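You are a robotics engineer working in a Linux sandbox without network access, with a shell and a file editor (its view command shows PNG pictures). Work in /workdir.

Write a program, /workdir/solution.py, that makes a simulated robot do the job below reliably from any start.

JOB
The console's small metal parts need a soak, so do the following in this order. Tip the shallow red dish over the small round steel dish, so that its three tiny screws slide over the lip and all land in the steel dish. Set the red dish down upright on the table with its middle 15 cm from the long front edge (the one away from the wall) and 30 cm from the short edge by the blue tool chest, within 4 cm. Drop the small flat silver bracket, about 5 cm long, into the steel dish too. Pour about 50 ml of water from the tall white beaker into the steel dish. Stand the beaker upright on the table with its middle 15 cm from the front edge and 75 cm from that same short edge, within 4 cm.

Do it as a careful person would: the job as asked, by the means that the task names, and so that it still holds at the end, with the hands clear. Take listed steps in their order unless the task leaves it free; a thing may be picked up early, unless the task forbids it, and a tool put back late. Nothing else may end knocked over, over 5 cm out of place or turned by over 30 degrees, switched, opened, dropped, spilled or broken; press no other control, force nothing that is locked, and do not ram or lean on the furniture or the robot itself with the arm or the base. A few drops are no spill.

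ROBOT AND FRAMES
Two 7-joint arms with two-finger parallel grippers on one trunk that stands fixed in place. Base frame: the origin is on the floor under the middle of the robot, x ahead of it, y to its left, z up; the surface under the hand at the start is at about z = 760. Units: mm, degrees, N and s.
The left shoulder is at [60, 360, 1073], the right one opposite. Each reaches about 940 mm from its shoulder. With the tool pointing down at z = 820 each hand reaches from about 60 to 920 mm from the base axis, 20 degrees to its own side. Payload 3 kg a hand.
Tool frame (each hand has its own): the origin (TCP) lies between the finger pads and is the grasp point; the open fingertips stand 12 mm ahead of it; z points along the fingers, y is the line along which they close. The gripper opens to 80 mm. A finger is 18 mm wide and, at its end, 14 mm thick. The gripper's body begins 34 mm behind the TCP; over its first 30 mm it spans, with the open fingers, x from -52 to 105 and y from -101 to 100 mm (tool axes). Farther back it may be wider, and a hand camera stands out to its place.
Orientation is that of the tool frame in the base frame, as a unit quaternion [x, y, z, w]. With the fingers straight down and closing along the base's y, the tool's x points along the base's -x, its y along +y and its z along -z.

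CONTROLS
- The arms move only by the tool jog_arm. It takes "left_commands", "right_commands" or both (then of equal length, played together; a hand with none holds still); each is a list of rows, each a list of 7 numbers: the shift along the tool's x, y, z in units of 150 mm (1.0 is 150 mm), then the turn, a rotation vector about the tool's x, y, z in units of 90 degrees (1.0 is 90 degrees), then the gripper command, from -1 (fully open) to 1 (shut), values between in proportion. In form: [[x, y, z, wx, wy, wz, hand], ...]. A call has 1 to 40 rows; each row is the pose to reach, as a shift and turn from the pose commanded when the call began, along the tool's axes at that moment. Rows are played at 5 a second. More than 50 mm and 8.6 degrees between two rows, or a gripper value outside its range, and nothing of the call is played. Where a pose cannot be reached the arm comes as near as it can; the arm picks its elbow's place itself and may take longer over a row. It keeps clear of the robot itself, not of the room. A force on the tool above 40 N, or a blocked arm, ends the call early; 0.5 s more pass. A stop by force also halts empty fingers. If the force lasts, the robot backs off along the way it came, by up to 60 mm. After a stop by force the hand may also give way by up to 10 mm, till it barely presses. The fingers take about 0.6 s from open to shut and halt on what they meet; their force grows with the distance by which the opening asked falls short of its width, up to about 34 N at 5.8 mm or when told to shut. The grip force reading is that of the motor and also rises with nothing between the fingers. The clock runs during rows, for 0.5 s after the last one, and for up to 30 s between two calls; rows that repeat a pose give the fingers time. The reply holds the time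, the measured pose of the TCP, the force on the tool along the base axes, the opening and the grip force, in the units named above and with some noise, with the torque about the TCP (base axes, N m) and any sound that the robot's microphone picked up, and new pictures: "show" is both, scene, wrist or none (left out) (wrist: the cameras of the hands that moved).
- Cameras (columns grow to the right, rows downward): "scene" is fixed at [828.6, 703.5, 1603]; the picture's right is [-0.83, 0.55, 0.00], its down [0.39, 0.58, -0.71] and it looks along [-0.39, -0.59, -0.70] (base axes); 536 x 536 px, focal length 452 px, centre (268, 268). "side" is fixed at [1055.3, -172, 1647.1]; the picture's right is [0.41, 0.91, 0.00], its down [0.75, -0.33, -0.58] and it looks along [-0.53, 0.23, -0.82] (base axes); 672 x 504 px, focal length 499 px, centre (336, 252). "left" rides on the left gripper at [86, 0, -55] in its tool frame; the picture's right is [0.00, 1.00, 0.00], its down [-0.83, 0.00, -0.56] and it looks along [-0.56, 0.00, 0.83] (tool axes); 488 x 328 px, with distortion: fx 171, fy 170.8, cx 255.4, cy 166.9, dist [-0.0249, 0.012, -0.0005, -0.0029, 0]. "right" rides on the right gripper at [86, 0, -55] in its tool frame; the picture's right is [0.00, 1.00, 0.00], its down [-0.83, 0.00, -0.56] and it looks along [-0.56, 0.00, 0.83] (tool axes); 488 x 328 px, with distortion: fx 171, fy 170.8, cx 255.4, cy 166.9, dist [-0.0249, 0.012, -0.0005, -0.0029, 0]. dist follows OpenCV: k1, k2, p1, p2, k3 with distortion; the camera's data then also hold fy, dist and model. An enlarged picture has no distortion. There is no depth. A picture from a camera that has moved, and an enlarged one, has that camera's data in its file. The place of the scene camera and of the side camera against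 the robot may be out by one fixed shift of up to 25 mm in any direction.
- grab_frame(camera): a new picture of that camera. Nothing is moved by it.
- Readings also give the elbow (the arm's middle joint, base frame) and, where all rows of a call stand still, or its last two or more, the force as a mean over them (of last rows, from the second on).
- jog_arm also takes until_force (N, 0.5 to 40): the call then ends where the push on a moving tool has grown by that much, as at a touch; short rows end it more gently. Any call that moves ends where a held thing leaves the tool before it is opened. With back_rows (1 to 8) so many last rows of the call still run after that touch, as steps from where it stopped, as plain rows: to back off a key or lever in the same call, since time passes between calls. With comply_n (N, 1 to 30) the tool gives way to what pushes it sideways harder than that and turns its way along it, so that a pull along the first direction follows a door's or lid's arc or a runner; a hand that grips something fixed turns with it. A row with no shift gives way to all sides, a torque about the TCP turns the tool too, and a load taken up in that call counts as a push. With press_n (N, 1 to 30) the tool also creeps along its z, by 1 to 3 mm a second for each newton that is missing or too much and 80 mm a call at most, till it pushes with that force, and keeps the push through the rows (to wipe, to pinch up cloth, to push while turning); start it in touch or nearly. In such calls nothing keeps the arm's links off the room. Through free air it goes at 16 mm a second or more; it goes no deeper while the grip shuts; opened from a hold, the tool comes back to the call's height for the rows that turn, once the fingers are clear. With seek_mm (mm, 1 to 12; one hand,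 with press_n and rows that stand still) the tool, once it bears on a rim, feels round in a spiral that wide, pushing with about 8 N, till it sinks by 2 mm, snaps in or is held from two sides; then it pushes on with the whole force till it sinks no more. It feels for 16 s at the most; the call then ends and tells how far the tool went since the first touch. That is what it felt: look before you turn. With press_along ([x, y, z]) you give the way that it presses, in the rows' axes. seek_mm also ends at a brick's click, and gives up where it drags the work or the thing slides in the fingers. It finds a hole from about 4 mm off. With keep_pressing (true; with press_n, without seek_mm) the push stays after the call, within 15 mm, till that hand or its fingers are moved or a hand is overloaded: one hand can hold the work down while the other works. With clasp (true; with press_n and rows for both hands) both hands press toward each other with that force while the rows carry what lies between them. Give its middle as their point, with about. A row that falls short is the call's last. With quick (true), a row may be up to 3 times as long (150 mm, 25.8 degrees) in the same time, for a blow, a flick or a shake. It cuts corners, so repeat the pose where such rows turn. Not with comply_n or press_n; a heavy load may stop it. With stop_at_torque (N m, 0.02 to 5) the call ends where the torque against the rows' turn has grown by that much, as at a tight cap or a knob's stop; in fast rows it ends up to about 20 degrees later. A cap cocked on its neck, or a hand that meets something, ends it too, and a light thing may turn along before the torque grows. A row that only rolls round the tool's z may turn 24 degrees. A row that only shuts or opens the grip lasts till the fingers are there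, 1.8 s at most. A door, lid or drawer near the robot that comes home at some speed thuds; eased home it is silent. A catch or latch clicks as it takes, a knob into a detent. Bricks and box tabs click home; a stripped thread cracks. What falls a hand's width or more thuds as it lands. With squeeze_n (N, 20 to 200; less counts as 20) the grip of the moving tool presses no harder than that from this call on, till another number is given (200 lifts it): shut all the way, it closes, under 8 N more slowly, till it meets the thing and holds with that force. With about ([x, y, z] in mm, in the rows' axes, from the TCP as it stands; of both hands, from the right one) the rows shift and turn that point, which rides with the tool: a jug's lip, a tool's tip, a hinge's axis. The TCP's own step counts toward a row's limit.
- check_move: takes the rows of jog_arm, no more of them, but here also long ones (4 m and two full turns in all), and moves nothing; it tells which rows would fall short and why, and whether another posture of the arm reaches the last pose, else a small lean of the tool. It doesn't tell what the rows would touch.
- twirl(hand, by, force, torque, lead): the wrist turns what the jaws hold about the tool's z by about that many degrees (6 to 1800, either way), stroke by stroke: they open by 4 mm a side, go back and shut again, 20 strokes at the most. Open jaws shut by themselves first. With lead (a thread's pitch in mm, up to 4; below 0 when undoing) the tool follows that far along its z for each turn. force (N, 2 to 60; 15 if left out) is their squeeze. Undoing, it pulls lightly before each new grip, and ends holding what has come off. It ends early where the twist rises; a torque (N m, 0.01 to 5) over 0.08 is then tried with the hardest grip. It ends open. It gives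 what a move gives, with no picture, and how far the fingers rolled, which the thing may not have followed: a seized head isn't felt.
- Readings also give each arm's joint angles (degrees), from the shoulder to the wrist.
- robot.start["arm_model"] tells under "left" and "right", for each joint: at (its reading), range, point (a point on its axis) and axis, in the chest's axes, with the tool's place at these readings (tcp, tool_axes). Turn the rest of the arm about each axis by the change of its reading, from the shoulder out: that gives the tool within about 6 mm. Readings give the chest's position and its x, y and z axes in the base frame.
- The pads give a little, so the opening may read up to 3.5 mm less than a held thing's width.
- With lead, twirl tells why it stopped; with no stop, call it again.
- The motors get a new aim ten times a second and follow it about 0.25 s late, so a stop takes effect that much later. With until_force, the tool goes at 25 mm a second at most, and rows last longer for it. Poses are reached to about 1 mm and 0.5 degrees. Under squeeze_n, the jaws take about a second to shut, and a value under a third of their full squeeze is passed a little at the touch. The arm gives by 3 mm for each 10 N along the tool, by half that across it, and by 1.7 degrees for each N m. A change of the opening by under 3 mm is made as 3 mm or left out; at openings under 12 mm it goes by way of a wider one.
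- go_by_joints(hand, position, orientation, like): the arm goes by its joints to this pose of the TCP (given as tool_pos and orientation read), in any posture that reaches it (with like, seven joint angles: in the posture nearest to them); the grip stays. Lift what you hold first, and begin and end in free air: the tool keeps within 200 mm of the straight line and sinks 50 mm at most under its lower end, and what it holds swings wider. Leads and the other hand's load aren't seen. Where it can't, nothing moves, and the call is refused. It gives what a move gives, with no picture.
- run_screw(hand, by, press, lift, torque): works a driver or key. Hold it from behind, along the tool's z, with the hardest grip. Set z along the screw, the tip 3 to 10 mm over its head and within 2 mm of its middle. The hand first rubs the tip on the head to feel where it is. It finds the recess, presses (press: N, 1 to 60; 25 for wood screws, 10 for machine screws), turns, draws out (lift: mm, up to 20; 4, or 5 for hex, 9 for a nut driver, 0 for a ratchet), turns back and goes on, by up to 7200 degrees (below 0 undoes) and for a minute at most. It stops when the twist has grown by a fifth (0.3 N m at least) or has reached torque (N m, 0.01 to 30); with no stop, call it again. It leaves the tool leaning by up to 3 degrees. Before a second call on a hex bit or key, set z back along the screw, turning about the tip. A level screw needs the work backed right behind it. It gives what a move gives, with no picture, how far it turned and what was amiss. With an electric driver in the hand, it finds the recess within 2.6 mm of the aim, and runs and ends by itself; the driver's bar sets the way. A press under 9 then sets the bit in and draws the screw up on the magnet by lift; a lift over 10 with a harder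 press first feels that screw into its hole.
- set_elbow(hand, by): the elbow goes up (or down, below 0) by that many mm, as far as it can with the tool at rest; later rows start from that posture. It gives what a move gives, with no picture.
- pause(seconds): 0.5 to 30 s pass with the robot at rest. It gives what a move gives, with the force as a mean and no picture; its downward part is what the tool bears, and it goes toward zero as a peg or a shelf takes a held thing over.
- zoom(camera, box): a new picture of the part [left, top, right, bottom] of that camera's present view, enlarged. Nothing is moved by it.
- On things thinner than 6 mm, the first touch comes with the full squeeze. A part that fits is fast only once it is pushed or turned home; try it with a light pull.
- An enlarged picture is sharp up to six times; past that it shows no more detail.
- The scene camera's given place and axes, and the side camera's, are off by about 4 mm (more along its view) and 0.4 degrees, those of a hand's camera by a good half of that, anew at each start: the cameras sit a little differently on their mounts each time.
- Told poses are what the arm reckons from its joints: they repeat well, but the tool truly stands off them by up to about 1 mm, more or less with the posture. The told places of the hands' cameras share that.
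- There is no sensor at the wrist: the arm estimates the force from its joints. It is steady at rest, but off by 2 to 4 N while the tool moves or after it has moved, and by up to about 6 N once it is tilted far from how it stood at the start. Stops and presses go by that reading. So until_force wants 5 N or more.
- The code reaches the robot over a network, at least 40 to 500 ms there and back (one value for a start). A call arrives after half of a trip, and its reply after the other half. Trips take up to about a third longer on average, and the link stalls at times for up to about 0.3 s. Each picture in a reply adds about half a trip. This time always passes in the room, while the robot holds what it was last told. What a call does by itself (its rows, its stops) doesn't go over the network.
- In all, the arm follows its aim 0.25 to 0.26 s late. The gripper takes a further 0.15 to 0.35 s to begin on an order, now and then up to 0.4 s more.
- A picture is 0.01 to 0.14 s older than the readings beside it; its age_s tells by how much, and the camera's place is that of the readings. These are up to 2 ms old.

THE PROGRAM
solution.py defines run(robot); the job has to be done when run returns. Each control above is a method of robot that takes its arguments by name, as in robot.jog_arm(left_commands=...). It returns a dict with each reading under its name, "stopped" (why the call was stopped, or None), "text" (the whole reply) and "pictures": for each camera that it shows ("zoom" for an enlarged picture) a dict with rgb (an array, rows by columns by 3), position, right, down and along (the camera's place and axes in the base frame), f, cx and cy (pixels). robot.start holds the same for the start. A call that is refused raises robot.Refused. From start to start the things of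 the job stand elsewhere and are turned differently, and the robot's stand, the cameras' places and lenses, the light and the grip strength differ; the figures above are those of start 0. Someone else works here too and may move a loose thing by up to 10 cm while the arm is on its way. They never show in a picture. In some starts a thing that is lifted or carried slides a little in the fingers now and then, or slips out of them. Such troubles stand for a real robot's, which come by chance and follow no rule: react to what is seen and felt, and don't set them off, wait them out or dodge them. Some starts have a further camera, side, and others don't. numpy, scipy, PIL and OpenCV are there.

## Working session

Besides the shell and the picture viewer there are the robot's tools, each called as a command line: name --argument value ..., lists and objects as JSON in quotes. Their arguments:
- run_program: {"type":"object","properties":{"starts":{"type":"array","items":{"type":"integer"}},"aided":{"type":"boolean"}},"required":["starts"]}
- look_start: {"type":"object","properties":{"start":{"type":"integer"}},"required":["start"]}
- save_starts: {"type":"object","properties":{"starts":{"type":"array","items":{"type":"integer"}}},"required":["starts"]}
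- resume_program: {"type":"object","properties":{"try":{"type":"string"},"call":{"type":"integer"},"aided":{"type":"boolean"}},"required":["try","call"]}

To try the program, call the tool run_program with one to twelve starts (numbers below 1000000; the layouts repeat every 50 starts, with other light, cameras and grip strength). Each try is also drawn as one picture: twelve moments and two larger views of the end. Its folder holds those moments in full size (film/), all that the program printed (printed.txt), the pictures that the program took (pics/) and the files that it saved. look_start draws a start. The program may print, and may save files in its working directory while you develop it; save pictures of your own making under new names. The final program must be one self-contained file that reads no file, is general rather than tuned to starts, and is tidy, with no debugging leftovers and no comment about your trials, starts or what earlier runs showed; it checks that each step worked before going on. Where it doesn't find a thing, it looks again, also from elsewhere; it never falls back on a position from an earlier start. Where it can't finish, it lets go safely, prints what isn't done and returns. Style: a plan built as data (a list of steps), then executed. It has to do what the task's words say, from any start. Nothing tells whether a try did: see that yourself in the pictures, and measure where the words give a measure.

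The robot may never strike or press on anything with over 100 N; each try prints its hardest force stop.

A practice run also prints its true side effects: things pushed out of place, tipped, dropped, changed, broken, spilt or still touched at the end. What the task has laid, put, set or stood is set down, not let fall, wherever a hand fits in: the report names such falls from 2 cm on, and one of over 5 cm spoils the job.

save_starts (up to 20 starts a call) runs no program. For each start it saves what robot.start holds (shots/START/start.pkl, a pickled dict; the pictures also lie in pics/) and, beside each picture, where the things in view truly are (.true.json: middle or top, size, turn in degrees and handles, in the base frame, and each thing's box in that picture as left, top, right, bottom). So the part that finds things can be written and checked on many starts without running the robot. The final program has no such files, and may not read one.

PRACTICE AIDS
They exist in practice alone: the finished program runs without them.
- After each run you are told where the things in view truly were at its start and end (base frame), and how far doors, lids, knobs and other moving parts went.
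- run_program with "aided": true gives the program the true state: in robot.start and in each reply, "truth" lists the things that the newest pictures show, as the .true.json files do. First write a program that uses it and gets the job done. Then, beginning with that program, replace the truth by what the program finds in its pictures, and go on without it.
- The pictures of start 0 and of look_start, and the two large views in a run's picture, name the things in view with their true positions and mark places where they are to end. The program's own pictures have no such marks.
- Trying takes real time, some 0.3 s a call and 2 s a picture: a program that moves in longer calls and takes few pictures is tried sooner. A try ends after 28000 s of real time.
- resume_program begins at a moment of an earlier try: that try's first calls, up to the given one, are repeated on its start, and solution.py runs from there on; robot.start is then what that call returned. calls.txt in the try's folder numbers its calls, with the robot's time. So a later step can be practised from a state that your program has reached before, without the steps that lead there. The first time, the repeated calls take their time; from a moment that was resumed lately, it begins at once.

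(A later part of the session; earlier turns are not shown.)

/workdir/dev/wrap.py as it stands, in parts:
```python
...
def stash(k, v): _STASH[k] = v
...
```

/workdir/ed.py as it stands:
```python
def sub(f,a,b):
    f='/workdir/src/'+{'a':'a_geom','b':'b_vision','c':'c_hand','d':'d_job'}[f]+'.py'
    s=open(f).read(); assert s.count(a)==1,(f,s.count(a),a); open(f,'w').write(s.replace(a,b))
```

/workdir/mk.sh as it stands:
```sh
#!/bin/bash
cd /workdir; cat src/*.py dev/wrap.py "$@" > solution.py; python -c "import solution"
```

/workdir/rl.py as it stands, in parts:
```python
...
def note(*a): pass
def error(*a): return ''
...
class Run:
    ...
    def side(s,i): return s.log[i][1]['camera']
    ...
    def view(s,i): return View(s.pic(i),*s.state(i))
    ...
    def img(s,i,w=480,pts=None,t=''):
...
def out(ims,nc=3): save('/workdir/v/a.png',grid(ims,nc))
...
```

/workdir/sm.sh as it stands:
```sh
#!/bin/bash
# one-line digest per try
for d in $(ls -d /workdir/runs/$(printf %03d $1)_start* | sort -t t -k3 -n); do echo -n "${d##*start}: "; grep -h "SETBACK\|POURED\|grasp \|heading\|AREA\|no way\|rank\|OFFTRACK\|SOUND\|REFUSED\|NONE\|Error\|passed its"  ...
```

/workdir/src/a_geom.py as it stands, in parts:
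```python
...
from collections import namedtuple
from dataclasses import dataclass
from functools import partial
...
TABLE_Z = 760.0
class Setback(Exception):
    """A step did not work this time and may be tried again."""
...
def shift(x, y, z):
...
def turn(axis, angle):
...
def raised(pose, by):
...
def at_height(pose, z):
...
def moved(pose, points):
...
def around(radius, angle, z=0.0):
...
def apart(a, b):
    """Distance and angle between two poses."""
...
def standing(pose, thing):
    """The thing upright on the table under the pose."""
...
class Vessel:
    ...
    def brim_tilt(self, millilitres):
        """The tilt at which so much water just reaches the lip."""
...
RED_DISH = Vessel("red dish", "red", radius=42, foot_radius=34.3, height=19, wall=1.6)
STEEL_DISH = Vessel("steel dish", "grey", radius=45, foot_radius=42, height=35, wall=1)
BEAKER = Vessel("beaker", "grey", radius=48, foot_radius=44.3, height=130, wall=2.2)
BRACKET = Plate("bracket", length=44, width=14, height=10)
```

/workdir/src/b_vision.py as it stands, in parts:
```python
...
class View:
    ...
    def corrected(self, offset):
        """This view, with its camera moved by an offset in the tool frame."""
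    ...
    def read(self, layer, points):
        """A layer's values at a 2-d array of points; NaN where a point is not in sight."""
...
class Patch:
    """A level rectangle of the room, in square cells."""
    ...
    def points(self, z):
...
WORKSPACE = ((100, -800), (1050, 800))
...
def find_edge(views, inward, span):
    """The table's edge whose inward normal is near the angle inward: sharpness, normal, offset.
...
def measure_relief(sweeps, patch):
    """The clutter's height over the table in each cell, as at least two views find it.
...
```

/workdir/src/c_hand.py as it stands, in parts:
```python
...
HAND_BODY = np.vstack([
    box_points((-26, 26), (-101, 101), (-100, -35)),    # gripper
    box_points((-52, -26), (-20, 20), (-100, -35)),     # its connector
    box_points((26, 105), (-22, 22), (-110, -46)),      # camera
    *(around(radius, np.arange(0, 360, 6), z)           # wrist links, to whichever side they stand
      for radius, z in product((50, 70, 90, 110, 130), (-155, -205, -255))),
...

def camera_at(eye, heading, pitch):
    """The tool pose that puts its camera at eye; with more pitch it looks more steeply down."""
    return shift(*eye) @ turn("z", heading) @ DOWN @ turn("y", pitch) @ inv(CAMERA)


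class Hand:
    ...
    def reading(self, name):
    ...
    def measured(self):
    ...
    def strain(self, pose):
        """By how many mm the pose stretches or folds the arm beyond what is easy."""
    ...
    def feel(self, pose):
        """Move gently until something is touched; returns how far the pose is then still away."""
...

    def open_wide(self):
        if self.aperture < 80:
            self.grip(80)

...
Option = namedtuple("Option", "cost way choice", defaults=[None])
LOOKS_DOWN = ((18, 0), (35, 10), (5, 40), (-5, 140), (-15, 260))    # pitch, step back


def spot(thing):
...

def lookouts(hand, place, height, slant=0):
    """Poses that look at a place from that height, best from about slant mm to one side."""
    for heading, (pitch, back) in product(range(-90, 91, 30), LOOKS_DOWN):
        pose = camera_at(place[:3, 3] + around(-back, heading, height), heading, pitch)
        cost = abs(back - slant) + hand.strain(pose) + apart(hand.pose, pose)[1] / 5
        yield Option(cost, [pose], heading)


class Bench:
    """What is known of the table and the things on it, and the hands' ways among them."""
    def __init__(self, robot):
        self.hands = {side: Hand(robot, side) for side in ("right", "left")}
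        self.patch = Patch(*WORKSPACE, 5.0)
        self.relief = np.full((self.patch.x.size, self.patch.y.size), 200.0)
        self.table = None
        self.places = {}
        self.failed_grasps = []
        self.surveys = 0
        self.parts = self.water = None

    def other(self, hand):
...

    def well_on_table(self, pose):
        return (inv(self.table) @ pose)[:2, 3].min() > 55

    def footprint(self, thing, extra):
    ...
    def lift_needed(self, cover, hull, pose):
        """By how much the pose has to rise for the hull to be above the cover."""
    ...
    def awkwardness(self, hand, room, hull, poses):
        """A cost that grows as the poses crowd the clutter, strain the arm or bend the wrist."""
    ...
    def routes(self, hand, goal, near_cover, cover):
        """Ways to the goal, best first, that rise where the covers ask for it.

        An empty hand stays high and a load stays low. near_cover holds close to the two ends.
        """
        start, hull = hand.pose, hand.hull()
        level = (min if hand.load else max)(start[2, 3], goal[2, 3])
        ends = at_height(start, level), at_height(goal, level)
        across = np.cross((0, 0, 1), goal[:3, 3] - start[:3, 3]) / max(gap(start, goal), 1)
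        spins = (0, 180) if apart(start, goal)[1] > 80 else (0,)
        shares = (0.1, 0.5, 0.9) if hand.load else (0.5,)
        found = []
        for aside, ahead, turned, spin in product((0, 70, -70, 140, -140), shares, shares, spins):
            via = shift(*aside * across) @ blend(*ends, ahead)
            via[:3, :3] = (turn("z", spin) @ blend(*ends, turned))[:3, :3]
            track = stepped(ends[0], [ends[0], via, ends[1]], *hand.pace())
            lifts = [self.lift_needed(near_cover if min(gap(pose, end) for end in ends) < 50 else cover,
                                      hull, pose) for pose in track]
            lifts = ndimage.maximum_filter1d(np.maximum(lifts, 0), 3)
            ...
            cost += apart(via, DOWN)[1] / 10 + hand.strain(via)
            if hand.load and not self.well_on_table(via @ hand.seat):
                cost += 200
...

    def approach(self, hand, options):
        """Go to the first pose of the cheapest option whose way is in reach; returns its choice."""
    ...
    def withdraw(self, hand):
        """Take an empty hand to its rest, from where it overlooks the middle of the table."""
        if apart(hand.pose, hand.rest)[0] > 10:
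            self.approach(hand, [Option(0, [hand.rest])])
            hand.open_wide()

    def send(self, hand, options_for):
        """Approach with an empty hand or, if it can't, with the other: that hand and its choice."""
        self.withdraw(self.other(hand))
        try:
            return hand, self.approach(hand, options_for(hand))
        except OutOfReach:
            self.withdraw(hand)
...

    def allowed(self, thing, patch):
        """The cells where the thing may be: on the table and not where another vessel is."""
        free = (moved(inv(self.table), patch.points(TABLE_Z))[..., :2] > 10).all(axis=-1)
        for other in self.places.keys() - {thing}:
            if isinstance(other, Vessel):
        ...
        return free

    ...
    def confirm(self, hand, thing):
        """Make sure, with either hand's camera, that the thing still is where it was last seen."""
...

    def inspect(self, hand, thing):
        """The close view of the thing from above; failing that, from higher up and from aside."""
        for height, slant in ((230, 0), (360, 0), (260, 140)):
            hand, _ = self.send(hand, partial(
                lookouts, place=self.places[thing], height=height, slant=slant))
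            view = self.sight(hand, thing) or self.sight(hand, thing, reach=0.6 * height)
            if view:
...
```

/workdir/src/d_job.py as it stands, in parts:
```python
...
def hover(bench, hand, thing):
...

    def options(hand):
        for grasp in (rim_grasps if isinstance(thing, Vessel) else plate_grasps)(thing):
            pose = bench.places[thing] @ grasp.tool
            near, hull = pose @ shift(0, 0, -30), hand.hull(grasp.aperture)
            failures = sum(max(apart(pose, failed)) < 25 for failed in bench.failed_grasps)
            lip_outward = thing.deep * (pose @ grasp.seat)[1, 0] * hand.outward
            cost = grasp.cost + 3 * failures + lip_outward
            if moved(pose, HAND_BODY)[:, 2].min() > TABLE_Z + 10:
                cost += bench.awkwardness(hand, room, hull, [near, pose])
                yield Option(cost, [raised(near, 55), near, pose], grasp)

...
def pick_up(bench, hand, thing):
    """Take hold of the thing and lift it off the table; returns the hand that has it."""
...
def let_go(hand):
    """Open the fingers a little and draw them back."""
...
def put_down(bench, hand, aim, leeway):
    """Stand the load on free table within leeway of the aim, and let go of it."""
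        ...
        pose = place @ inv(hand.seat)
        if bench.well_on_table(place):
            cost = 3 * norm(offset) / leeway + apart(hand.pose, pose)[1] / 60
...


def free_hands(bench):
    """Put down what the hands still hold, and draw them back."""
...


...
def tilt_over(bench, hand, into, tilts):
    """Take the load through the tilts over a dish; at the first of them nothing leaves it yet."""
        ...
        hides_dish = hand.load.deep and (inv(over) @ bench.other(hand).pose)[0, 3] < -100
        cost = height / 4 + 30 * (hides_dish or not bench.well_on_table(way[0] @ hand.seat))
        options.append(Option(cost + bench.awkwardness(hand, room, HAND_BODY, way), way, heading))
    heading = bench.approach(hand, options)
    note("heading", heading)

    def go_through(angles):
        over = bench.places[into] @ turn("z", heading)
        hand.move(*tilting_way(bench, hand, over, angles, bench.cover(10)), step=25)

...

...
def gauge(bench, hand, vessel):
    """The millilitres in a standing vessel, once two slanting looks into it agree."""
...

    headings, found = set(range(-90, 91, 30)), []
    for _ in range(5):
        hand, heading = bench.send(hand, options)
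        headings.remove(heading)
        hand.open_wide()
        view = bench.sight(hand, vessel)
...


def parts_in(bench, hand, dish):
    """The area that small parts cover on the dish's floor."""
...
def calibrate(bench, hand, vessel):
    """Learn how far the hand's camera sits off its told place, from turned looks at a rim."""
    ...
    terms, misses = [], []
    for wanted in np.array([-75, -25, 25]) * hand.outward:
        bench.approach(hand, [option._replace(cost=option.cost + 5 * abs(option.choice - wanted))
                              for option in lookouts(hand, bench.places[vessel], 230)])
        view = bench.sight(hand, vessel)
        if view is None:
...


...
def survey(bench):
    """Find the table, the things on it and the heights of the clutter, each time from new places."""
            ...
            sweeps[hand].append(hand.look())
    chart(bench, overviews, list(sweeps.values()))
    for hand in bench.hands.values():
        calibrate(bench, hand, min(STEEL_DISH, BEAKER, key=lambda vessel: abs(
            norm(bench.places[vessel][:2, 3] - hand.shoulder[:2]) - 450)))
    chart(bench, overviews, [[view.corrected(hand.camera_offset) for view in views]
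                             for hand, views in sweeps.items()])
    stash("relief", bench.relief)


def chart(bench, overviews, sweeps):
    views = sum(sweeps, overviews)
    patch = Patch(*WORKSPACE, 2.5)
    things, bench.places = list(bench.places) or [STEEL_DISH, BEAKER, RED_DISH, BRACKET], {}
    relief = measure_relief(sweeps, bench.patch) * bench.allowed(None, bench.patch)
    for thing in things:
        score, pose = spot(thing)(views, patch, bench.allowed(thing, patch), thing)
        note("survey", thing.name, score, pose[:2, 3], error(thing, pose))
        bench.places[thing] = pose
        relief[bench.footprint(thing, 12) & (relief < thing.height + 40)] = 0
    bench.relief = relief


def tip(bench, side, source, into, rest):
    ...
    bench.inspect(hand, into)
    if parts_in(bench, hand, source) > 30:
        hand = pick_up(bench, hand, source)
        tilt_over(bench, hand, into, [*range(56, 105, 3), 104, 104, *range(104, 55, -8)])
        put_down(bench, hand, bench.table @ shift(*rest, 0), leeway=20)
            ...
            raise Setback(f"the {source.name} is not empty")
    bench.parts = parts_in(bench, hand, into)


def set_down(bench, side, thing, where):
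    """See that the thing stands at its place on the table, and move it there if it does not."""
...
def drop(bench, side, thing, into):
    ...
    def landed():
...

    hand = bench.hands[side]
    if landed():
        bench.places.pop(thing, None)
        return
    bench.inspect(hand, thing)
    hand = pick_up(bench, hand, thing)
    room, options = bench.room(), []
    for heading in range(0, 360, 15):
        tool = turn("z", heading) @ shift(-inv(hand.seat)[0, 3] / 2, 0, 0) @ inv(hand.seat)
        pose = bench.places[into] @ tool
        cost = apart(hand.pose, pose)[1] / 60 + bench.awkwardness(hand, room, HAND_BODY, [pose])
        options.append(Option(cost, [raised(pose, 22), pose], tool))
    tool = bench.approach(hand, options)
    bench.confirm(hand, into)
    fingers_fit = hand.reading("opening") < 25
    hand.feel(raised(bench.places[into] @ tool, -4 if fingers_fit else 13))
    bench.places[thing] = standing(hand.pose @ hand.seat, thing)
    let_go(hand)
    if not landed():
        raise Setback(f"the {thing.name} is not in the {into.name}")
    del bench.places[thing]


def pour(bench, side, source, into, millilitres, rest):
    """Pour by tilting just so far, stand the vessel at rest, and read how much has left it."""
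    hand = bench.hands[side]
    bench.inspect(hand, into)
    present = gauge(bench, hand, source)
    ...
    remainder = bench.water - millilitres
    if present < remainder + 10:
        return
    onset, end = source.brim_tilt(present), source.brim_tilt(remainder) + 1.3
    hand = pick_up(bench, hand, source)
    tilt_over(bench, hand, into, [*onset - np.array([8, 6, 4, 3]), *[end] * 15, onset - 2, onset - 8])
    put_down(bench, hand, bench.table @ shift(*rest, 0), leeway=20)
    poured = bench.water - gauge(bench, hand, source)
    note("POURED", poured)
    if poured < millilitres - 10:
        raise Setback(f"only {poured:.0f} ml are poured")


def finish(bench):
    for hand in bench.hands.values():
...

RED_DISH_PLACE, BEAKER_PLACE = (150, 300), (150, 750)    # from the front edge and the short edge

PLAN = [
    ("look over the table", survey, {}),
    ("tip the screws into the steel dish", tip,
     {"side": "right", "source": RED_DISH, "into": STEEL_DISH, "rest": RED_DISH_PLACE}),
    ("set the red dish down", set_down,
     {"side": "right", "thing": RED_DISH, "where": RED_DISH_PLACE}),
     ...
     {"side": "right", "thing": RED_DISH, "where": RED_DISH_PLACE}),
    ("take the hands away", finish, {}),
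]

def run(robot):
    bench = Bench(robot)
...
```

```bash
cd /workdir; cp -r src src_017; python - <<'E'
from ed import *
# posture
sub('c','''

def camera_at(eye''','''REST_POSTURE = [-15, -27, 0, 136, 0, 71, -100]          # joint angles, with the elbow up


def camera_at(eye''')
sub('c','''    def open_wide(self):''','''    def twisted(self):
        """Whether the upper arm has rolled far round, as it may bit by bit."""
        return abs(self.reading("joint angles")[2]) > 60

    def raise_elbow(self):
        with suppress(self.robot.Refused):
            self.reply = self.robot.set_elbow(hand=self.side, by=300)
            self.pose = self.measured()

    def untwist(self):
        with suppress(self.robot.Refused):
            self.reply = self.robot.go_by_joints(
                hand=self.side, position=self.reading("tool_pos"),
                orientation=self.reading("orientation"), like=REST_POSTURE)
            self.pose = self.measured()

    def open_wide(self):''')
sub('a','''from dataclasses''','''from contextlib import suppress
from dataclasses''')
sub('c','''            self.approach(hand, [Option(0, [hand.rest])])
            hand.open_wide()
''','''            self.approach(hand, [Option(0, [hand.rest])])
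            hand.open_wide()
            if hand.twisted():
                note("untwist", hand.side, hand.reading("joint angles"))
                hand.untwist()
''')
sub('c','''        self.withdraw(self.other(hand))
        try:''','''        self.withdraw(self.other(hand))
        if hand.twisted():
            self.withdraw(hand)
        try:''')
# lookouts
sub('c','''LOOKS_DOWN = ((18, 0), (35, 10), (5, 40), (-5, 140), (-15, 260))    # pitch, step back
''','''
# Ways to hold a camera over a thing: cost, pitch, and how far it stands back.
STEEP = ((0, 18, 0), (10, 35, 10), (40, 5, 40), (140, -5, 140), (260, -15, 260))
ASLANT = ((0, -5, 140), (20, 25, 140), (120, -15, 260))
OVER_RIM = ((0, 0, 85), (15, 15, 85), (30, 30, 85))
''')
sub('c','''def lookouts(hand, place, height, slant=0):
    """Poses that look at a place from that height, best from about slant mm to one side."""
    for heading, (pitch, back) in product(range(-90, 91, 30), LOOKS_DOWN):
        pose = camera_at(place[:3, 3] + around(-back, heading, height), heading, pitch)
        cost = abs(back - slant) + hand.strain(pose) + apart(hand.pose, pose)[1] / 5
        yield Option(cost, [pose], heading)


''','')
sub('c','''    def inspect(self, hand, thing):
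        """The close view of the thing from above; failing that, from higher up and from aside."""
        for height, slant in ((230, 0), (360, 0), (260, 140)):
            hand, _ = self.send(hand, partial(
                lookouts, place=self.places[thing], height=height, slant=slant))
''','''    def lookouts(self, thing, height, stances, hand, headings=range(-90, 91, 30)):
        """Poses that look at the thing from that height, or higher where clutter is in the way."""
        place, cover, hull = self.places[thing][:3, 3], self.cover(25), hand.hull(80)
        for heading, (cost, pitch, back) in product(headings, stances):
            pose = camera_at(place + around(-back, heading, height), heading, pitch)
            pose = raised(pose, max(self.lift_needed(cover, hull, pose), 0))
            yield Option(cost + hand.strain(pose) + apart(hand.pose, pose)[1] / 5, [pose], heading)

    def inspect(self, hand, thing):
        """The close view of the thing from above; failing that, from higher up and from aside."""
        for height, stances in ((230, STEEP), (360, STEEP), (260, ASLANT)):
            hand, _ = self.send(hand, partial(self.lookouts, thing, height, stances))
''')
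sub('d','''    def options(hand):
        for heading, pitch in product(headings, (0, 15)):
            pose = camera_at(moved(bench.places[vessel], around(-85, heading, 135)), heading, pitch)
            yield Option(pitch + hand.strain(pose) + apart(hand.pose, pose)[1] / 5, [pose], heading)

    headings, found = set(range(-90, 91, 30)), []
    for _ in range(5):
        hand, heading = bench.send(hand, options)
''','''    headings, found = set(range(-90, 91, 30)), []
    lookouts = partial(bench.lookouts, vessel, 135, OVER_RIM, headings=headings)
    for _ in range(5):
        hand, heading = bench.send(hand, lookouts)
''')
sub('d','''    for wanted in np.array([-75, -25, 25]) * hand.outward:
        bench.approach(hand, [option._replace(cost=option.cost + 5 * abs(option.choice - wanted))
                              for option in lookouts(hand, bench.places[vessel], 230)])
''','''    for heading in np.array([-80, -25, 30]) * hand.outward:
        bench.approach(hand, bench.lookouts(vessel, 230, STEEP, hand, heading + np.array([0, 15, -15])))
''')
sub('d','''    chart(bench, overviews, list(sweeps.values()))
    for hand in bench.hands.values():
        calibrate(bench, hand, min(STEEL_DISH, BEAKER, key=lambda vessel: abs(
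            norm(bench.places[vessel][:2, 3] - hand.shoulder[:2]) - 450)))
    chart(bench, overviews, [[view.corrected(hand.camera_offset) for view in views]
                             for hand, views in sweeps.items()])
    stash("relief", bench.relief)


def chart(bench, overviews, sweeps):
    views = sum(sweeps, overviews)
    patch = Patch(*WORKSPACE, 2.5)
    things, bench.places = list(bench.places) or [STEEL_DISH, BEAKER, RED_DISH, BRACKET], {}
    relief = measure_relief(sweeps, bench.patch) * bench.allowed(None, bench.patch)
    for thing in things:
        score, pose = spot(thing)(views, patch, bench.allowed(thing, patch), thing)
        note("survey", thing.name, score, pose[:2, 3], error(thing, pose))
        bench.places[thing] = pose
        relief[bench.footprint(thing, 12) & (relief < thing.height + 40)] = 0
    bench.relief = relief
''','''    views, patch, bench.places = sum(sweeps.values(), overviews), Patch(*WORKSPACE, 2.5), {}
    for thing in bench.things:
        score, bench.places[thing] = spot(thing)(views, patch, bench.allowed(thing, patch), thing)
        note("survey", thing.name, score, bench.places[thing][:2, 3], error(thing, bench.places[thing]))
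    explained = np.max([bench.footprint(one, 14) * (one.height + 40) for one in bench.things], axis=0)
    for hand in bench.hands.values():
        calibrate(bench, hand, min(STEEL_DISH, BEAKER, key=lambda vessel: abs(
            norm(bench.places[vessel][:2, 3] - hand.shoulder[:2]) - 450)))
    relief = measure_relief([[view.corrected(hand.camera_offset) for view in views]
                             for hand, views in sweeps.items()], bench.patch)
    bench.relief = relief * (relief > explained) * bench.on_table(bench.patch.points(TABLE_Z), 10)
    stash("relief", bench.relief)
''')
sub('c','''    def well_on_table(self, pose):
        return (inv(self.table) @ pose)[:2, 3].min() > 55
''','''    def on_table(self, points, margin=55):
        return (moved(inv(self.table), points)[..., :2] > margin).all(axis=-1)
''')
sub('c','''not self.well_on_table(via @ hand.seat)''','''not self.on_table((via @ hand.seat)[:3, 3])''')
sub('d','''bench.well_on_table(place)''','''bench.on_table(place[:3, 3])''')
sub('d','''        cost = height / 4 + 30 * (hides_dish or not bench.well_on_table(way[0] @ hand.seat))
''','''        off_table = not bench.on_table((way[0] @ hand.seat)[:3, 3])
        cost = height / 4 + 30 * (hides_dish or off_table) + apart(hand.pose, way[0])[1] / 15
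''')
sub('c','''        free = (moved(inv(self.table), patch.points(TABLE_Z))[..., :2] > 10).all(axis=-1)
''','''        free = self.on_table(patch.points(TABLE_Z), 10)
''')
sub('c','''        self.places = {}
''','''        self.things = [STEEL_DISH, BEAKER, RED_DISH, BRACKET]
        self.places = {}
''')
sub('c','''        self.parts = self.water = None
''','''        self.screws = self.parts = self.water = None
''')
sub('d','''    heading = bench.approach(hand, options)
''','''    heading = bench.approach(hand, options)
    if hand.twisted():
        hand.raise_elbow()
        heading = bench.approach(hand, options)
''')
sub('d','''            lip_outward = thing.deep * (pose @ grasp.seat)[1, 0] * hand.outward
            cost = grasp.cost + 3 * failures + lip_outward
''','''            cost = grasp.cost + 3 * failures
            if isinstance(thing, Vessel):    # to which side the lip had better face
                cost += (pose @ grasp.seat)[1, 0] * hand.outward * (1 if thing.deep else -2)
''')
# steps
sub('d','''    if parts_in(bench, hand, source) > 30:
        hand = pick_up(bench, hand, source)
''','''    contents = parts_in(bench, hand, source)
    bench.screws = bench.screws or contents
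    if contents > 30:
        hand = pick_up(bench, hand, source)
''')
sub('d','''    bench.parts = parts_in(bench, hand, into)
''','''    bench.parts = parts_in(bench, hand, into)
    if bench.parts <= 0.6 * bench.screws:
        print(f"Not done in full: some of the screws do not show in the {into.name}.")
''')
sub('d','''    if landed():
        bench.places.pop(thing, None)
        return
    bench.inspect(hand, thing)
    hand = pick_up(bench, hand, thing)
    room, options = bench.room(), []
    for heading in range(0, 360, 15):
        tool = turn("z", heading) @ shift(-inv(hand.seat)[0, 3] / 2, 0, 0) @ inv(hand.seat)
        pose = bench.places[into] @ tool
        cost = apart(hand.pose, pose)[1] / 60 + bench.awkwardness(hand, room, HAND_BODY, [pose])
        options.append(Option(cost, [raised(pose, 22), pose], tool))
    tool = bench.approach(hand, options)
    bench.confirm(hand, into)
    fingers_fit = hand.reading("opening") < 25
    hand.feel(raised(bench.places[into] @ tool, -4 if fingers_fit else 13))
    bench.places[thing] = standing(hand.pose @ hand.seat, thing)
    let_go(hand)
    if not landed():
        raise Setback(f"the {thing.name} is not in the {into.name}")
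    del bench.places[thing]
''','''    if not landed():
        bench.inspect(hand, thing)
        hand = pick_up(bench, hand, thing)
        let_fall(bench, hand, into)
        if not landed():
            raise Setback(f"the {thing.name} is not in the {into.name}")
    bench.things.remove(thing)
    del bench.places[thing]
''')
sub('d','''def free_hands(bench):''','''def let_fall(bench, hand, dish):
    """Let go of the load as low over the middle of a dish as the fingers can open."""
    room, options = bench.room(), []
    for heading in range(0, 360, 15):
        tool = turn("z", heading) @ shift(-inv(hand.seat)[0, 3] / 2, 0, 0) @ inv(hand.seat)
        pose = bench.places[dish] @ tool
        cost = apart(hand.pose, pose)[1] / 60 + bench.awkwardness(hand, room, HAND_BODY, [pose])
        options.append(Option(cost, [raised(pose, 22), pose], tool))
    tool = bench.approach(hand, options)
    bench.confirm(hand, dish)
    fingers_fit = hand.reading("opening") < 25
    hand.feel(raised(bench.places[dish] @ tool, -4 if fingers_fit else 13))
    bench.places[hand.load] = standing(hand.pose @ hand.seat, hand.load)
    let_go(hand)


def free_hands(bench):''')
sub('d','''    if present < remainder + 10:
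        return
    onset, end = source.brim_tilt(present), source.brim_tilt(remainder) + 1.3
    hand = pick_up(bench, hand, source)
    tilt_over(bench, hand, into, [*onset - np.array([8, 6, 4, 3]), *[end] * 15, onset - 2, onset - 8])
    put_down(bench, hand, bench.table @ shift(*rest, 0), leeway=20)
    poured = bench.water - gauge(bench, hand, source)
    note("POURED", poured)
    if poured < millilitres - 10:
        raise Setback(f"only {poured:.0f} ml are poured")
''','''    if present > remainder + 9:
        onset, end = source.brim_tilt(present), source.brim_tilt(remainder) + 1.3
        tilts = [*onset - np.array([8, 6, 4, 3]), *[end] * 15, onset - 2, onset - 8]
        hand = pick_up(bench, hand, source)
        tilt_over(bench, hand, into, tilts)
        put_down(bench, hand, bench.table @ shift(*rest, 0), leeway=20)
        present = gauge(bench, hand, source)
    note("POURED", bench.water - present, bench.water)
    if present > remainder + 9:
        raise Setback(f"only {bench.water - present:.0f} ml are poured")
    if present < remainder - 12:
        print(f"Not done as asked: {bench.water - present:.0f} ml have left the {source.name}.")
''')
s=open('src/d_job.py').read()
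s=s[:s.index('def run(robot):')]+'''def carry_out(robot, bench, words, step, arguments):
    """Do a step, starting it afresh with free hands after a setback; returns whether it is done."""
    note("==", words)
    trouble = None
    for _ in range(ATTEMPTS):
        try:
            if trouble:
                free_hands(bench)
            if isinstance(trouble, Missing) and step is not survey:
                clear_hands(bench)
                survey(bench)
            step(bench, **arguments)
            return True
        except (Setback, robot.Refused) as setback:
            trouble = setback
            note("SETBACK", setback)
            print(f"Could not {words} yet: {setback}"[:150])
    return False


def give_up(robot, bench):
    """Leave whatever is held on the table, or else on what is under it, and clear the hands."""
    with suppress(Setback, robot.Refused):
        free_hands(bench)
    for hand in bench.hands.values():
        with suppress(Setback, robot.Refused):
            if hand.load:
                hand.feel(at_height(hand.pose, TABLE_Z))
                let_go(hand)
            bench.withdraw(hand)


def run(robot):
    bench = Bench(robot)
    for index, entry in enumerate(PLAN):
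        if not carry_out(robot, bench, *entry):
            give_up(robot, bench)
            print("Not done: " + "; ".join(words for words, _, _ in PLAN[index:]) + ".")
            return
'''
s=s.replace('def finish(bench)','def clear_hands(bench)').replace('", finish, {})','", clear_hands, {})').replace('RED_DISH_PLACE, BEAKER_PLACE =','ATTEMPTS = 8\nRED_DISH_PLACE, BEAKER_PLACE =')
open('src/d_job.py','w').write(s)
E
sed -i 's/SETBACK\\|POURED/untwist\\|SETBACK\\|POURED/; s/s\/AREA steel \/A\/;/s\/AREA steel \/A\/; s\/AREA red \/R\/; s\/sight left steel 0 NONE\/.\/; s\/untwist \\(.\\).*\/U\\1\/;/' sm.sh; ./mk.sh; ./sm.sh 17 | head -2
```

```text
1: R263;gR 6 18 [-15 -18 -10];h-45;SB@103 red is sliding out of fingers;R290;gR 41 18 [-75 18 0]; rank 21 283 214;h-15;R0;A247;A247;gR 27 32 [36 0 0];A1279; rank 1 6 3;gL 102 30 [-0 -1 -0];h-90;.;POURED 44;
35: R276;gR 2 18 [0 -18 0];h-75;R0;A267;A256;gR 5 62 [74 -0 -0];A1184;gL 86 30 [0 -1 0];h-75;.;POURED 54;
```

run_program --starts '[87,2,3,4,5,6]' --aided true

```text
start 87: the program ran to its end; ended at 150 s after 148 calls; force stops 0; side effects: none; picture: runs/019_start87/film.png
truly, at the start (base frame, mm): screw dish middle [690.0, -90.0, 770.0], turned -90.0 degrees; steel rinse dish middle [440.0, 44.0, 778.0], turned 112.0 degrees; work table middle [730.0, 350.0, 383.0], turned -90.0 degrees; drive bracket middle [542.0, 48.0, 765.0], turned 156.0 degrees; water beaker middle [269.0, 350.0, 825.0], turned -109.0 degrees; alcohol bottle cap middle [524.0, 272.0, 924.0], turned -89.0 degrees; soldering station power key middle [640.0, -172.0, 846.0], slid to -0.0 (shut 0.0, open 2.0); flux bottle nozzle cap middle [530.0, 334.0, 857.0], turned -90.0 degrees; temperature dial middle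 [682.0, -224.0, 853.0], turned to -120.0 degrees (shut -120.0, open 120.0); isopropyl alcohol bottle middle [524.0, 272.0, 844.0], turned -89.0 degrees; yellow jumper wire middle [718.0, 377.0, 835.0]; red jumper wire middle [722.0, 366.0, 829.0]; black jumper wire middle [724.0, 373.0, 830.0]; green jumper wire middle [716.0, 363.0, 822.0]; brown jumper wire middle [728.0, 377.0, 828.0]; blue jumper wire middle [729.0, 370.0, 825.0]
truly, at the end (base frame, mm): screw dish middle [690.0, -90.0, 770.0], turned -90.0 degrees; steel rinse dish middle [440.0, 44.0, 778.0], turned 112.0 degrees; work table middle [730.0, 350.0, 383.0], turned -90.0 degrees; drive bracket middle [542.0, 48.0, 765.0], turned 156.0 degrees; water beaker middle [269.0, 350.0, 825.0], turned -109.0 degrees; alcohol bottle cap middle [524.0, 272.0, 924.0], turned -89.0 degrees; flux bottle nozzle cap middle [530.0, 334.0, 857.0], turned -90.0 degrees; flux bottle middle [530.0, 334.0, 803.0], turned -90.0 degrees; isopropyl alcohol bottle middle [524.0, 272.0, 844.0], turned -89.0 degrees; brass wool middle [620.0, -410.0, 782.0], slid to -0.0 (shut 0.0, open 12.0); near box latch middle [624.0, 491.0, 778.0], turned to -0.0 degrees (shut 0.0, open 90.0); resistor bundle middle [607.0, 443.0, 765.0], turned -88.0 degrees; brass wool tip cleaner middle [620.0, -410.0, 774.0], turned -90.0 degrees; resistor box lid middle [669.0, 435.0, 791.0], turned to -0.0 degrees (shut 0.0, open 105.0); programmer board middle [711.0, 455.0, 814.0], turned 82.0 degrees; yellow jumper wire middle [718.0, 377.0, 835.0]
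truly, parts that move: soldering station power key slides from 0 (shut) to 2 (open) mm: -0 at the start, -0 to -0 on the way, -0 at the end; temperature dial turns from -120 (shut) to 120 (open) degrees: -120 at the start, -120 to -120 on the way, -120 at the end; cooling fan rotor turns from 0 (shut) to 360 (open) degrees: -0 at the start, -0 to -0 on the way, -0 at the end; brass wool slides from 0 (shut) to 12 (open) mm: -0 at the start, -0 to -0 on the way, -0 at the end; near box latch turns from 0 (shut) to 90 (open) degrees: -0 at the start, -0 to -0 on the way, -0 at the end; resistor box lid turns from 0 (shut) to 105 (open) degrees: -0 at the start, -0 to -0 on the way, -0 at the end
Could not look over the table yet: the table's edges are not to be seen
Could not look over the table yet: the table's edges are not to be seen
Could not look over the table yet: the table's edges are not to be seen
Could not look over the table yet: the table's edges are not to be seen
Could not look over the table yet: the table's edges are not to be seen
Could not look over the table yet: the table's edges are not to be seen
Could not look over the table yet: the table's edges are not to be seen
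Could not look over the table yet: the left hand finds no clear way within its reach
Not done: look over the table; tip the screws into the steel dish; set the red dish down; drop the bracket into the steel dish; pour 50 ml into the steel dish; stand the beaker on the table; see that the red dish is still in place; take the hands away.

start 2: the program ran to its end; ended at 290 s after 244 calls; force stops 0; side effects: none; picture: runs/019_start2/film.png
truly, at the start (base frame, mm): screw dish middle [740.0, -140.0, 770.0], turned -90.0 degrees; steel rinse dish middle [439.0, -37.0, 778.0], turned -45.0 degrees; work table middle [780.0, 300.0, 383.0], turned -90.0 degrees; drive bracket middle [631.0, -8.0, 765.0], turned -34.0 degrees; water beaker middle [369.0, 123.0, 825.0], turned -83.0 degrees; alcohol bottle cap middle [574.0, 222.0, 924.0], turned -89.0 degrees; flux bottle nozzle cap middle [580.0, 284.0, 857.0], turned -90.0 degrees; isopropyl alcohol bottle middle [574.0, 222.0, 844.0], turned -89.0 degrees; flux bottle middle [580.0, 284.0, 803.0], turned -90.0 degrees; console front cover middle [630.0, 201.0, 785.0], turned -90.0 degrees; cooling fan rotor middle [725.0, 163.0, 813.0], turned to -0.0 degrees (shut 0.0, open 360.0); soldering station power key middle [690.0, -222.0, 846.0], slid to -0.0 (shut 0.0, open 2.0); temperature dial middle [732.0, -274.0, 853.0], turned to -120.0 degrees (shut -120.0, open 120.0); soldering iron lead middle [580.0, -256.0, 769.0]; yellow jumper wire middle [768.0, 327.0, 835.0]; red jumper wire middle [772.0, 316.0, 829.0]
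truly, at the end (base frame, mm): screw dish middle [421.0, -273.0, 770.0], turned -110.0 degrees; steel rinse dish middle [439.0, -37.0, 778.0], turned -45.0 degrees; work table middle [780.0, 300.0, 383.0], turned -90.0 degrees; drive bracket middle [441.0, -30.0, 769.0], turned -106.0 degrees; water beaker middle [421.0, 180.0, 825.0], turned -81.0 degrees; alcohol bottle cap middle [574.0, 222.0, 924.0], turned -89.0 degrees; flux bottle nozzle cap middle [580.0, 284.0, 857.0], turned -90.0 degrees; flux bottle middle [580.0, 284.0, 803.0], turned -90.0 degrees; brass wool middle [670.0, -460.0, 782.0], slid to -0.0 (shut 0.0, open 12.0); isopropyl alcohol bottle middle [574.0, 222.0, 844.0], turned -89.0 degrees; brass wool tip cleaner middle [670.0, -460.0, 774.0], turned -90.0 degrees; soldering iron middle [707.0, -365.0, 800.0], turned 0.0 degrees; resistor bundle middle [657.0, 393.0, 765.0], turned -88.0 degrees
truly, parts that move: cooling fan rotor turns from 0 (shut) to 360 (open) degrees: -0 at the start, -0 to -0 on the way, -0 at the end; soldering station power key slides from 0 (shut) to 2 (open) mm: -0 at the start, -0 to -0 on the way, -0 at the end; temperature dial turns from -120 (shut) to 120 (open) degrees: -120 at the start, -120 to -120 on the way, -120 at the end; brass wool slides from 0 (shut) to 12 (open) mm: -0 at the start, -0 to -0 on the way, -0 at the end; resistor box lid turns from 0 (shut) to 105 (open) degrees: -0 at the start, -0 to -0 on the way, -0 at the end; fume extractor key slides from 0 (shut) to 2 (open) mm: -0 at the start, -0 to -0 on the way, -0 at the end
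Could not drop the bracket into the steel dish yet: the bracket is no longer at its place

start 3: the program ran to its end; ended at 372 s after 247 calls; force stops 0; side effects: none; picture: runs/019_start3/film.png
truly, at the start (base frame, mm): screw dish middle [790.0, -190.0, 770.0], turned -90.0 degrees; steel rinse dish middle [498.0, -122.0, 778.0], turned 6.0 degrees; work table middle [830.0, 250.0, 383.0], turned -90.0 degrees; drive bracket middle [603.0, 24.0, 765.0], turned -162.0 degrees; water beaker middle [430.0, 433.0, 825.0], turned 66.0 degrees; alcohol bottle cap middle [624.0, 172.0, 924.0], turned -89.0 degrees; flux bottle nozzle cap middle [630.0, 234.0, 857.0], turned -90.0 degrees; isopropyl alcohol bottle middle [624.0, 172.0, 844.0], turned -89.0 degrees; flux bottle middle [630.0, 234.0, 803.0], turned -90.0 degrees; console front cover middle [680.0, 151.0, 785.0], turned -90.0 degrees; cooling fan rotor middle [775.0, 113.0, 813.0], turned to -0.0 degrees (shut 0.0, open 360.0); yellow jumper wire middle [818.0, 277.0, 835.0]; red jumper wire middle [822.0, 266.0, 829.0]; green jumper wire middle [816.0, 263.0, 822.0]; soldering station power key middle [740.0, -272.0, 846.0], slid to -0.0 (shut 0.0, open 2.0); black jumper wire middle [824.0, 273.0, 830.0]
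truly, at the end (base frame, mm): screw dish middle [466.0, -332.0, 770.0], turned -91.0 degrees; steel rinse dish middle [498.0, -122.0, 778.0], turned 6.0 degrees; work table middle [830.0, 250.0, 383.0], turned -90.0 degrees; drive bracket middle [504.0, -119.0, 769.0], turned -161.0 degrees; water beaker middle [466.0, 120.0, 825.0], turned 67.0 degrees; alcohol bottle cap middle [624.0, 172.0, 924.0], turned -89.0 degrees; flux bottle nozzle cap middle [630.0, 234.0, 857.0], turned -90.0 degrees; soldering iron lead middle [630.0, -306.0, 769.0]; brass wool middle [720.0, -510.0, 782.0], slid to -0.0 (shut 0.0, open 12.0)
truly, parts that move: cooling fan rotor turns from 0 (shut) to 360 (open) degrees: -0 at the start, -0 to -0 on the way, -0 at the end; soldering station power key slides from 0 (shut) to 2 (open) mm: -0 at the start, -0 to -0 on the way, -0 at the end; temperature dial turns from -120 (shut) to 120 (open) degrees: -120 at the start, -120 to -120 on the way, -120 at the end; near box latch turns from 0 (shut) to 90 (open) degrees: -0 at the start, -0 to -0 on the way, -0 at the end; resistor box lid turns from 0 (shut) to 105 (open) degrees: -0 at the start, -0 to -0 on the way, -0 at the end; far box latch turns from 0 (shut) to 90 (open) degrees: -0 at the start, -0 to -0 on the way, -0 at the end; brass wool slides from 0 (shut) to 12 (open) mm: -0 at the start, -0 to -0 on the way, -0 at the end; fume extractor key slides from 0 (shut) to 2 (open) mm: -0 at the start, -0 to -0 on the way, -0 at the end
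Could not look over the table yet: the table's edges are not to be seen

start 4: the program ran to its end; ended at 276 s after 224 calls; force stops 0; side effects: none; picture: runs/019_start4/film.png
truly, at the start (base frame, mm): screw dish middle [740.0, -190.0, 770.0], turned -90.0 degrees; steel rinse dish middle [392.0, -146.0, 778.0], turned -146.0 degrees; work table middle [780.0, 250.0, 383.0], turned -90.0 degrees; drive bracket middle [608.0, -58.0, 765.0], turned 51.0 degrees; water beaker middle [396.0, 420.0, 825.0], turned 25.0 degrees; alcohol bottle cap middle [574.0, 172.0, 924.0], turned -89.0 degrees; flux bottle nozzle cap middle [580.0, 234.0, 857.0], turned -90.0 degrees; isopropyl alcohol bottle middle [574.0, 172.0, 844.0], turned -89.0 degrees; yellow jumper wire middle [768.0, 277.0, 835.0]; red jumper wire middle [772.0, 266.0, 829.0]; black jumper wire middle [774.0, 273.0, 830.0]; flux bottle middle [580.0, 234.0, 803.0], turned -90.0 degrees; green jumper wire middle [766.0, 263.0, 822.0]; brown jumper wire middle [778.0, 277.0, 828.0]; blue jumper wire middle [779.0, 270.0, 825.0]; orange jumper wire middle [779.0, 285.0, 823.0]
truly, at the end (base frame, mm): screw dish middle [424.0, -312.0, 770.0], turned -123.0 degrees; steel rinse dish middle [392.0, -146.0, 778.0], turned -146.0 degrees; work table middle [780.0, 250.0, 383.0], turned -90.0 degrees; drive bracket middle [385.0, -158.0, 769.0], turned 34.0 degrees; water beaker middle [425.0, 142.0, 825.0], turned 26.0 degrees; alcohol bottle cap middle [574.0, 172.0, 924.0], turned -89.0 degrees; flux bottle nozzle cap middle [580.0, 234.0, 857.0], turned -90.0 degrees; brass wool middle [670.0, -510.0, 782.0], slid to -0.0 (shut 0.0, open 12.0); soldering iron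 middle [707.0, -415.0, 800.0], turned 0.0 degrees; soldering iron lead middle [580.0, -306.0, 769.0]; brass wool tip cleaner middle [670.0, -510.0, 774.0], turned -90.0 degrees; temperature dial middle [732.0, -324.0, 853.0], turned to -120.0 degrees (shut -120.0, open 120.0); soldering station power key middle [690.0, -272.0, 846.0], slid to -0.0 (shut 0.0, open 2.0); near box latch middle [674.0, 391.0, 778.0], turned to -0.0 degrees (shut 0.0, open 90.0); flux bottle middle [580.0, 234.0, 803.0], turned -90.0 degrees; resistor bundle middle [657.0, 343.0, 765.0], turned -88.0 degrees
truly, parts that move: temperature dial turns from -120 (shut) to 120 (open) degrees: -120 at the start, -120 to -120 on the way, -120 at the end; soldering station power key slides from 0 (shut) to 2 (open) mm: -0 at the start, -0 to -0 on the way, -0 at the end; cooling fan rotor turns from 0 (shut) to 360 (open) degrees: -0 at the start, -0 to -0 on the way, -0 at the end; brass wool slides from 0 (shut) to 12 (open) mm: -0 at the start, -0 to -0 on the way, -0 at the end; near box latch turns from 0 (shut) to 90 (open) degrees: -0 at the start, -0 to -0 on the way, -0 at the end; resistor box lid turns from 0 (shut) to 105 (open) degrees: -0 at the start, -0 to -0 on the way, -0 at the end; fume extractor key slides from 0 (shut) to 2 (open) mm: -0 at the start, -0 to -0 on the way, -0 at the end

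start 5: the program ran to its end; ended at 365 s after 263 calls; force stops 0; side effects: none; picture: runs/019_start5/film.png
truly, at the start (base frame, mm): screw dish middle [740.0, -140.0, 770.0], turned -90.0 degrees; steel rinse dish middle [407.0, -46.0, 778.0], turned -42.0 degrees; work table middle [780.0, 300.0, 383.0], turned -90.0 degrees; drive bracket middle [587.0, -22.0, 765.0], turned -77.0 degrees; water beaker middle [415.0, 198.0, 825.0], turned 151.0 degrees; alcohol bottle cap middle [574.0, 222.0, 924.0], turned -88.0 degrees; flux bottle nozzle cap middle [580.0, 284.0, 857.0], turned -90.0 degrees; isopropyl alcohol bottle middle [574.0, 222.0, 844.0], turned -88.0 degrees; soldering station power key middle [690.0, -222.0, 846.0], slid to -0.0 (shut 0.0, open 2.0); flux bottle middle [580.0, 284.0, 803.0], turned -90.0 degrees; temperature dial middle [732.0, -274.0, 853.0], turned to -120.0 degrees (shut -120.0, open 120.0); console front cover middle [630.0, 201.0, 785.0], turned -90.0 degrees; soldering iron lead middle [580.0, -256.0, 769.0]; cooling fan rotor middle [725.0, 163.0, 813.0], turned to -0.0 degrees (shut 0.0, open 360.0); soldering station middle [720.0, -250.0, 802.0], turned -90.0 degrees; soldering iron middle [707.0, -365.0, 800.0], turned 0.0 degrees
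truly, at the end (base frame, mm): screw dish middle [421.0, -264.0, 770.0], turned -71.0 degrees; steel rinse dish middle [407.0, -46.0, 778.0], turned -42.0 degrees; work table middle [780.0, 300.0, 383.0], turned -90.0 degrees; drive bracket middle [416.0, -43.0, 769.0], turned -71.0 degrees; water beaker middle [418.0, 186.0, 825.0], turned 154.0 degrees; alcohol bottle cap middle [574.0, 222.0, 924.0], turned -88.0 degrees; flux bottle nozzle cap middle [580.0, 284.0, 857.0], turned -90.0 degrees; flux bottle middle [580.0, 284.0, 803.0], turned -90.0 degrees; brass wool middle [670.0, -460.0, 782.0], slid to -0.0 (shut 0.0, open 12.0); isopropyl alcohol bottle middle [574.0, 222.0, 844.0], turned -88.0 degrees; brass wool tip cleaner middle [670.0, -460.0, 774.0], turned -90.0 degrees; soldering iron middle [707.0, -365.0, 800.0], turned 0.0 degrees; resistor bundle middle [656.0, 393.0, 765.0], turned -88.0 degrees
truly, parts that move: soldering station power key slides from 0 (shut) to 2 (open) mm: -0 at the start, -0 to -0 on the way, -0 at the end; temperature dial turns from -120 (shut) to 120 (open) degrees: -120 at the start, -120 to -120 on the way, -120 at the end; cooling fan rotor turns from 0 (shut) to 360 (open) degrees: -0 at the start, -0 to -0 on the way, -0 at the end; brass wool slides from 0 (shut) to 12 (open) mm: -0 at the start, -0 to -0 on the way, -0 at the end; resistor box lid turns from 0 (shut) to 105 (open) degrees: -0 at the start, -0 to -0 on the way, -0 at the end; fume extractor key slides from 0 (shut) to 2 (open) mm: -0 at the start, -0 to -0 on the way, -0 at the end
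Could not pour 50 ml into the steel dish yet: the beaker is sliding out of the fingers

start 6: the program ran to its end; ended at 349 s after 264 calls; force stops 0; side effects: none; picture: runs/019_start6/film.png
truly, at the start (base frame, mm): screw dish middle [740.0, -140.0, 770.0], turned -90.0 degrees; steel rinse dish middle [402.0, 22.0, 778.0], turned -73.0 degrees; work table middle [780.0, 300.0, 383.0], turned -90.0 degrees; drive bracket middle [660.0, -1.0, 765.0], turned 3.0 degrees; water beaker middle [477.0, 453.0, 825.0], turned 105.0 degrees; alcohol bottle cap middle [574.0, 222.0, 924.0], turned -89.0 degrees; soldering station power key middle [690.0, -222.0, 846.0], slid to -0.0 (shut 0.0, open 2.0); temperature dial middle [732.0, -274.0, 853.0], turned to -120.0 degrees (shut -120.0, open 120.0); flux bottle nozzle cap middle [580.0, 284.0, 857.0], turned -90.0 degrees; soldering station middle [720.0, -250.0, 802.0], turned -90.0 degrees; soldering iron lead middle [580.0, -256.0, 769.0]; practice board middle [655.0, -95.0, 770.0], turned -90.0 degrees; isopropyl alcohol bottle middle [574.0, 222.0, 844.0], turned -89.0 degrees; soldering iron middle [707.0, -365.0, 800.0], turned 0.0 degrees; flux bottle middle [580.0, 284.0, 803.0], turned -90.0 degrees; yellow jumper wire middle [768.0, 327.0, 835.0]
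truly, at the end (base frame, mm): screw dish middle [420.0, -269.0, 770.0], turned -79.0 degrees; steel rinse dish middle [402.0, 22.0, 778.0], turned -73.0 degrees; work table middle [780.0, 300.0, 383.0], turned -90.0 degrees; drive bracket middle [407.0, 29.0, 771.0], turned 11.0 degrees; water beaker middle [419.0, 183.0, 825.0], turned 105.0 degrees; alcohol bottle cap middle [574.0, 222.0, 924.0], turned -89.0 degrees; flux bottle nozzle cap middle [580.0, 284.0, 857.0], turned -90.0 degrees; flux bottle middle [580.0, 284.0, 803.0], turned -90.0 degrees; brass wool middle [670.0, -460.0, 782.0], slid to -0.0 (shut 0.0, open 12.0); isopropyl alcohol bottle middle [574.0, 222.0, 844.0], turned -89.0 degrees; near box latch middle [674.0, 441.0, 778.0], turned to -0.0 degrees (shut 0.0, open 90.0); brass wool tip cleaner middle [670.0, -460.0, 774.0], turned -90.0 degrees; soldering iron middle [707.0, -365.0, 800.0], turned 0.0 degrees; resistor bundle middle [657.0, 393.0, 765.0], turned -88.0 degrees
truly, parts that move: soldering station power key slides from 0 (shut) to 2 (open) mm: -0 at the start, -0 to -0 on the way, -0 at the end; temperature dial turns from -120 (shut) to 120 (open) degrees: -120 at the start, -120 to -120 on the way, -120 at the end; brass wool slides from 0 (shut) to 12 (open) mm: -0 at the start, -0 to -0 on the way, -0 at the end; cooling fan rotor turns from 0 (shut) to 360 (open) degrees: -0 at the start, -0 to -0 on the way, -0 at the end; near box latch turns from 0 (shut) to 90 (open) degrees: -0 at the start, -0 to -0 on the way, -0 at the end; resistor box lid turns from 0 (shut) to 105 (open) degrees: -0 at the start, -0 to -0 on the way, -0 at the end; far box latch turns from 0 (shut) to 90 (open) degrees: -0 at the start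, -0 to -0 on the way, -0 at the end; fume extractor key slides from 0 (shut) to 2 (open) mm: -0 at the start, -0 to -0 on the way, -0 at the end
Could not tip the screws into the steel dish yet: the right hand was held back
```

```bash
cd /workdir; ./sm.sh 19 | grep -v "^87"; grep -h "\] table" runs/01[3579]_*/notes.txt | cut -c1-70 | sed 's/.*\] \(-\?0\.[0-9]* err\)/\1/' | tr '\n' ';'; echo; python - <<'E'
from rl import *
ims=[]
for s in (87,3):
    r=Run(19,s); I=[i for i,(n,k,rep) in enumerate(r.log) if n=='grab_frame']
    for a in range(4 if s==87 else 2):
        V=[r.view(i) for i in I[6*a:6*a+6]]
        print(s,a,find_edge(V[1::3],0,(-450,500)),find_edge(V[1::3],90,(-750,-380)))
    ims+=[r.img(i,440) for i in (I[4],I[1],I[2])]
out(ims,3)
E
```

```text
2: R288;gR 4 18 [-0 -18 -0];h-105;R0;A281;A276;gR 11 62 [70 -0 0];sight right bracket 0 NONE;SB@145 bracket is no longer at its place;A292;sight right bracket 0 NONE;gR 8 32 [84 0 -0];A1164;gL 98 30 [0 -1 0];h-90;.;POURED 51 313;
3: SB@18 table's edges are not to be seen;R276;gR 4 18 [15 -18 0];h-75;R0;A199;A193;gR 36 32 [18 0 -20];sight right bracket 0 NONE;A1205; rank 1 17 7;gL 220 30 [0 -1 0];h-90;.;POURED 51 380;
4: R268;gR 4 18 [-0 -18 -0];h-90;R0;A239;A236;gR 10 32 [50 0 -0];A1071;gL 200 30 [0 -1 -0];h-90;.;POURED 46 387;
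5: R299;gR 4 18 [-0 -18 -0];h-60;R0;A295;A292;gR 10 62 [14 0 0];A1324;gL 74 30 [-0 -1 -0];h-90;SB@189 beaker is sliding out of fingers;gL 86 30 [-0 -1 0];h-90;.;POURED 47 292;
6: R274;gR 5 18 [-15 -18 -10];h-90;OFFTRACK 34 24;SB@108 right hand was held back;R91;gR 52 18 [15 -18 -0];h-75;R0;A272;A268;gR 14 62 [94 0 -0];A1242;gL 135 30 [0 -1 -0];h-90;.;POURED 45 364;
0.00 err [12.   2.3];0.00 err [12.  -0.4];0.00 err [ 6.  -4.5];0.00 err [10. -2.];0.00 err [10.  -3.3];0.00 err [6. 2.];0.00 err [10.  17.4];0.00 err [10.   4.8];0.00 err [12.  -0.4];0.00 err [10.  17.8];0.00 err [10.  -0.5];0.00 err [ 6.  -2.7];0.00 err [10.  11.8];0.00 err [12.   4.7];0.00 err [12.  -0.4];0.00 err [ 6.  -2.7];0.00 err [6. 2.];0.00 err [10.   7.9];0.00 err [10. -2.];0.00 err [  6.  -11.9];0.00 err [14.   8.6];0.00 err [10.   3.6];0.00 err [10.   1.6];0.00 err [  8.  875.9];
87 0 (np.float64(0.6943473357117209), array([1., 0.]), np.float64(218.0)) (np.float64(0.41755242487399863), array([0.1, 1. ]), np.float64(-472.0))
87 1 (np.float64(0.6859385605890653), array([1., 0.]), np.float64(218.0)) (np.float64(0.4221785050294077), array([0.1, 1. ]), np.float64(-476.0))
87 2 (np.float64(0.6961736222852528), array([1., 0.]), np.float64(218.0)) (np.float64(0.4056858450680759), array([-0.1,  1. ]), np.float64(292.0))
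87 3 (np.float64(0.6696292992791755), array([1., 0.]), np.float64(218.0)) (np.float64(0.45712732919006793), array([-0.1,  1. ]), np.float64(326.0))
3 0 (np.float64(0.5720987817051354), array([1., 0.]), np.float64(316.0)) (np.float64(0.41927158202422055), array([0.1, 1. ]), np.float64(-584.0))
3 1 (np.float64(0.6496863348946651), array([1., 0.]), np.float64(316.0)) (np.float64(0.6096533093087768), array([-0.,  1.]), np.float64(-640.0))
```

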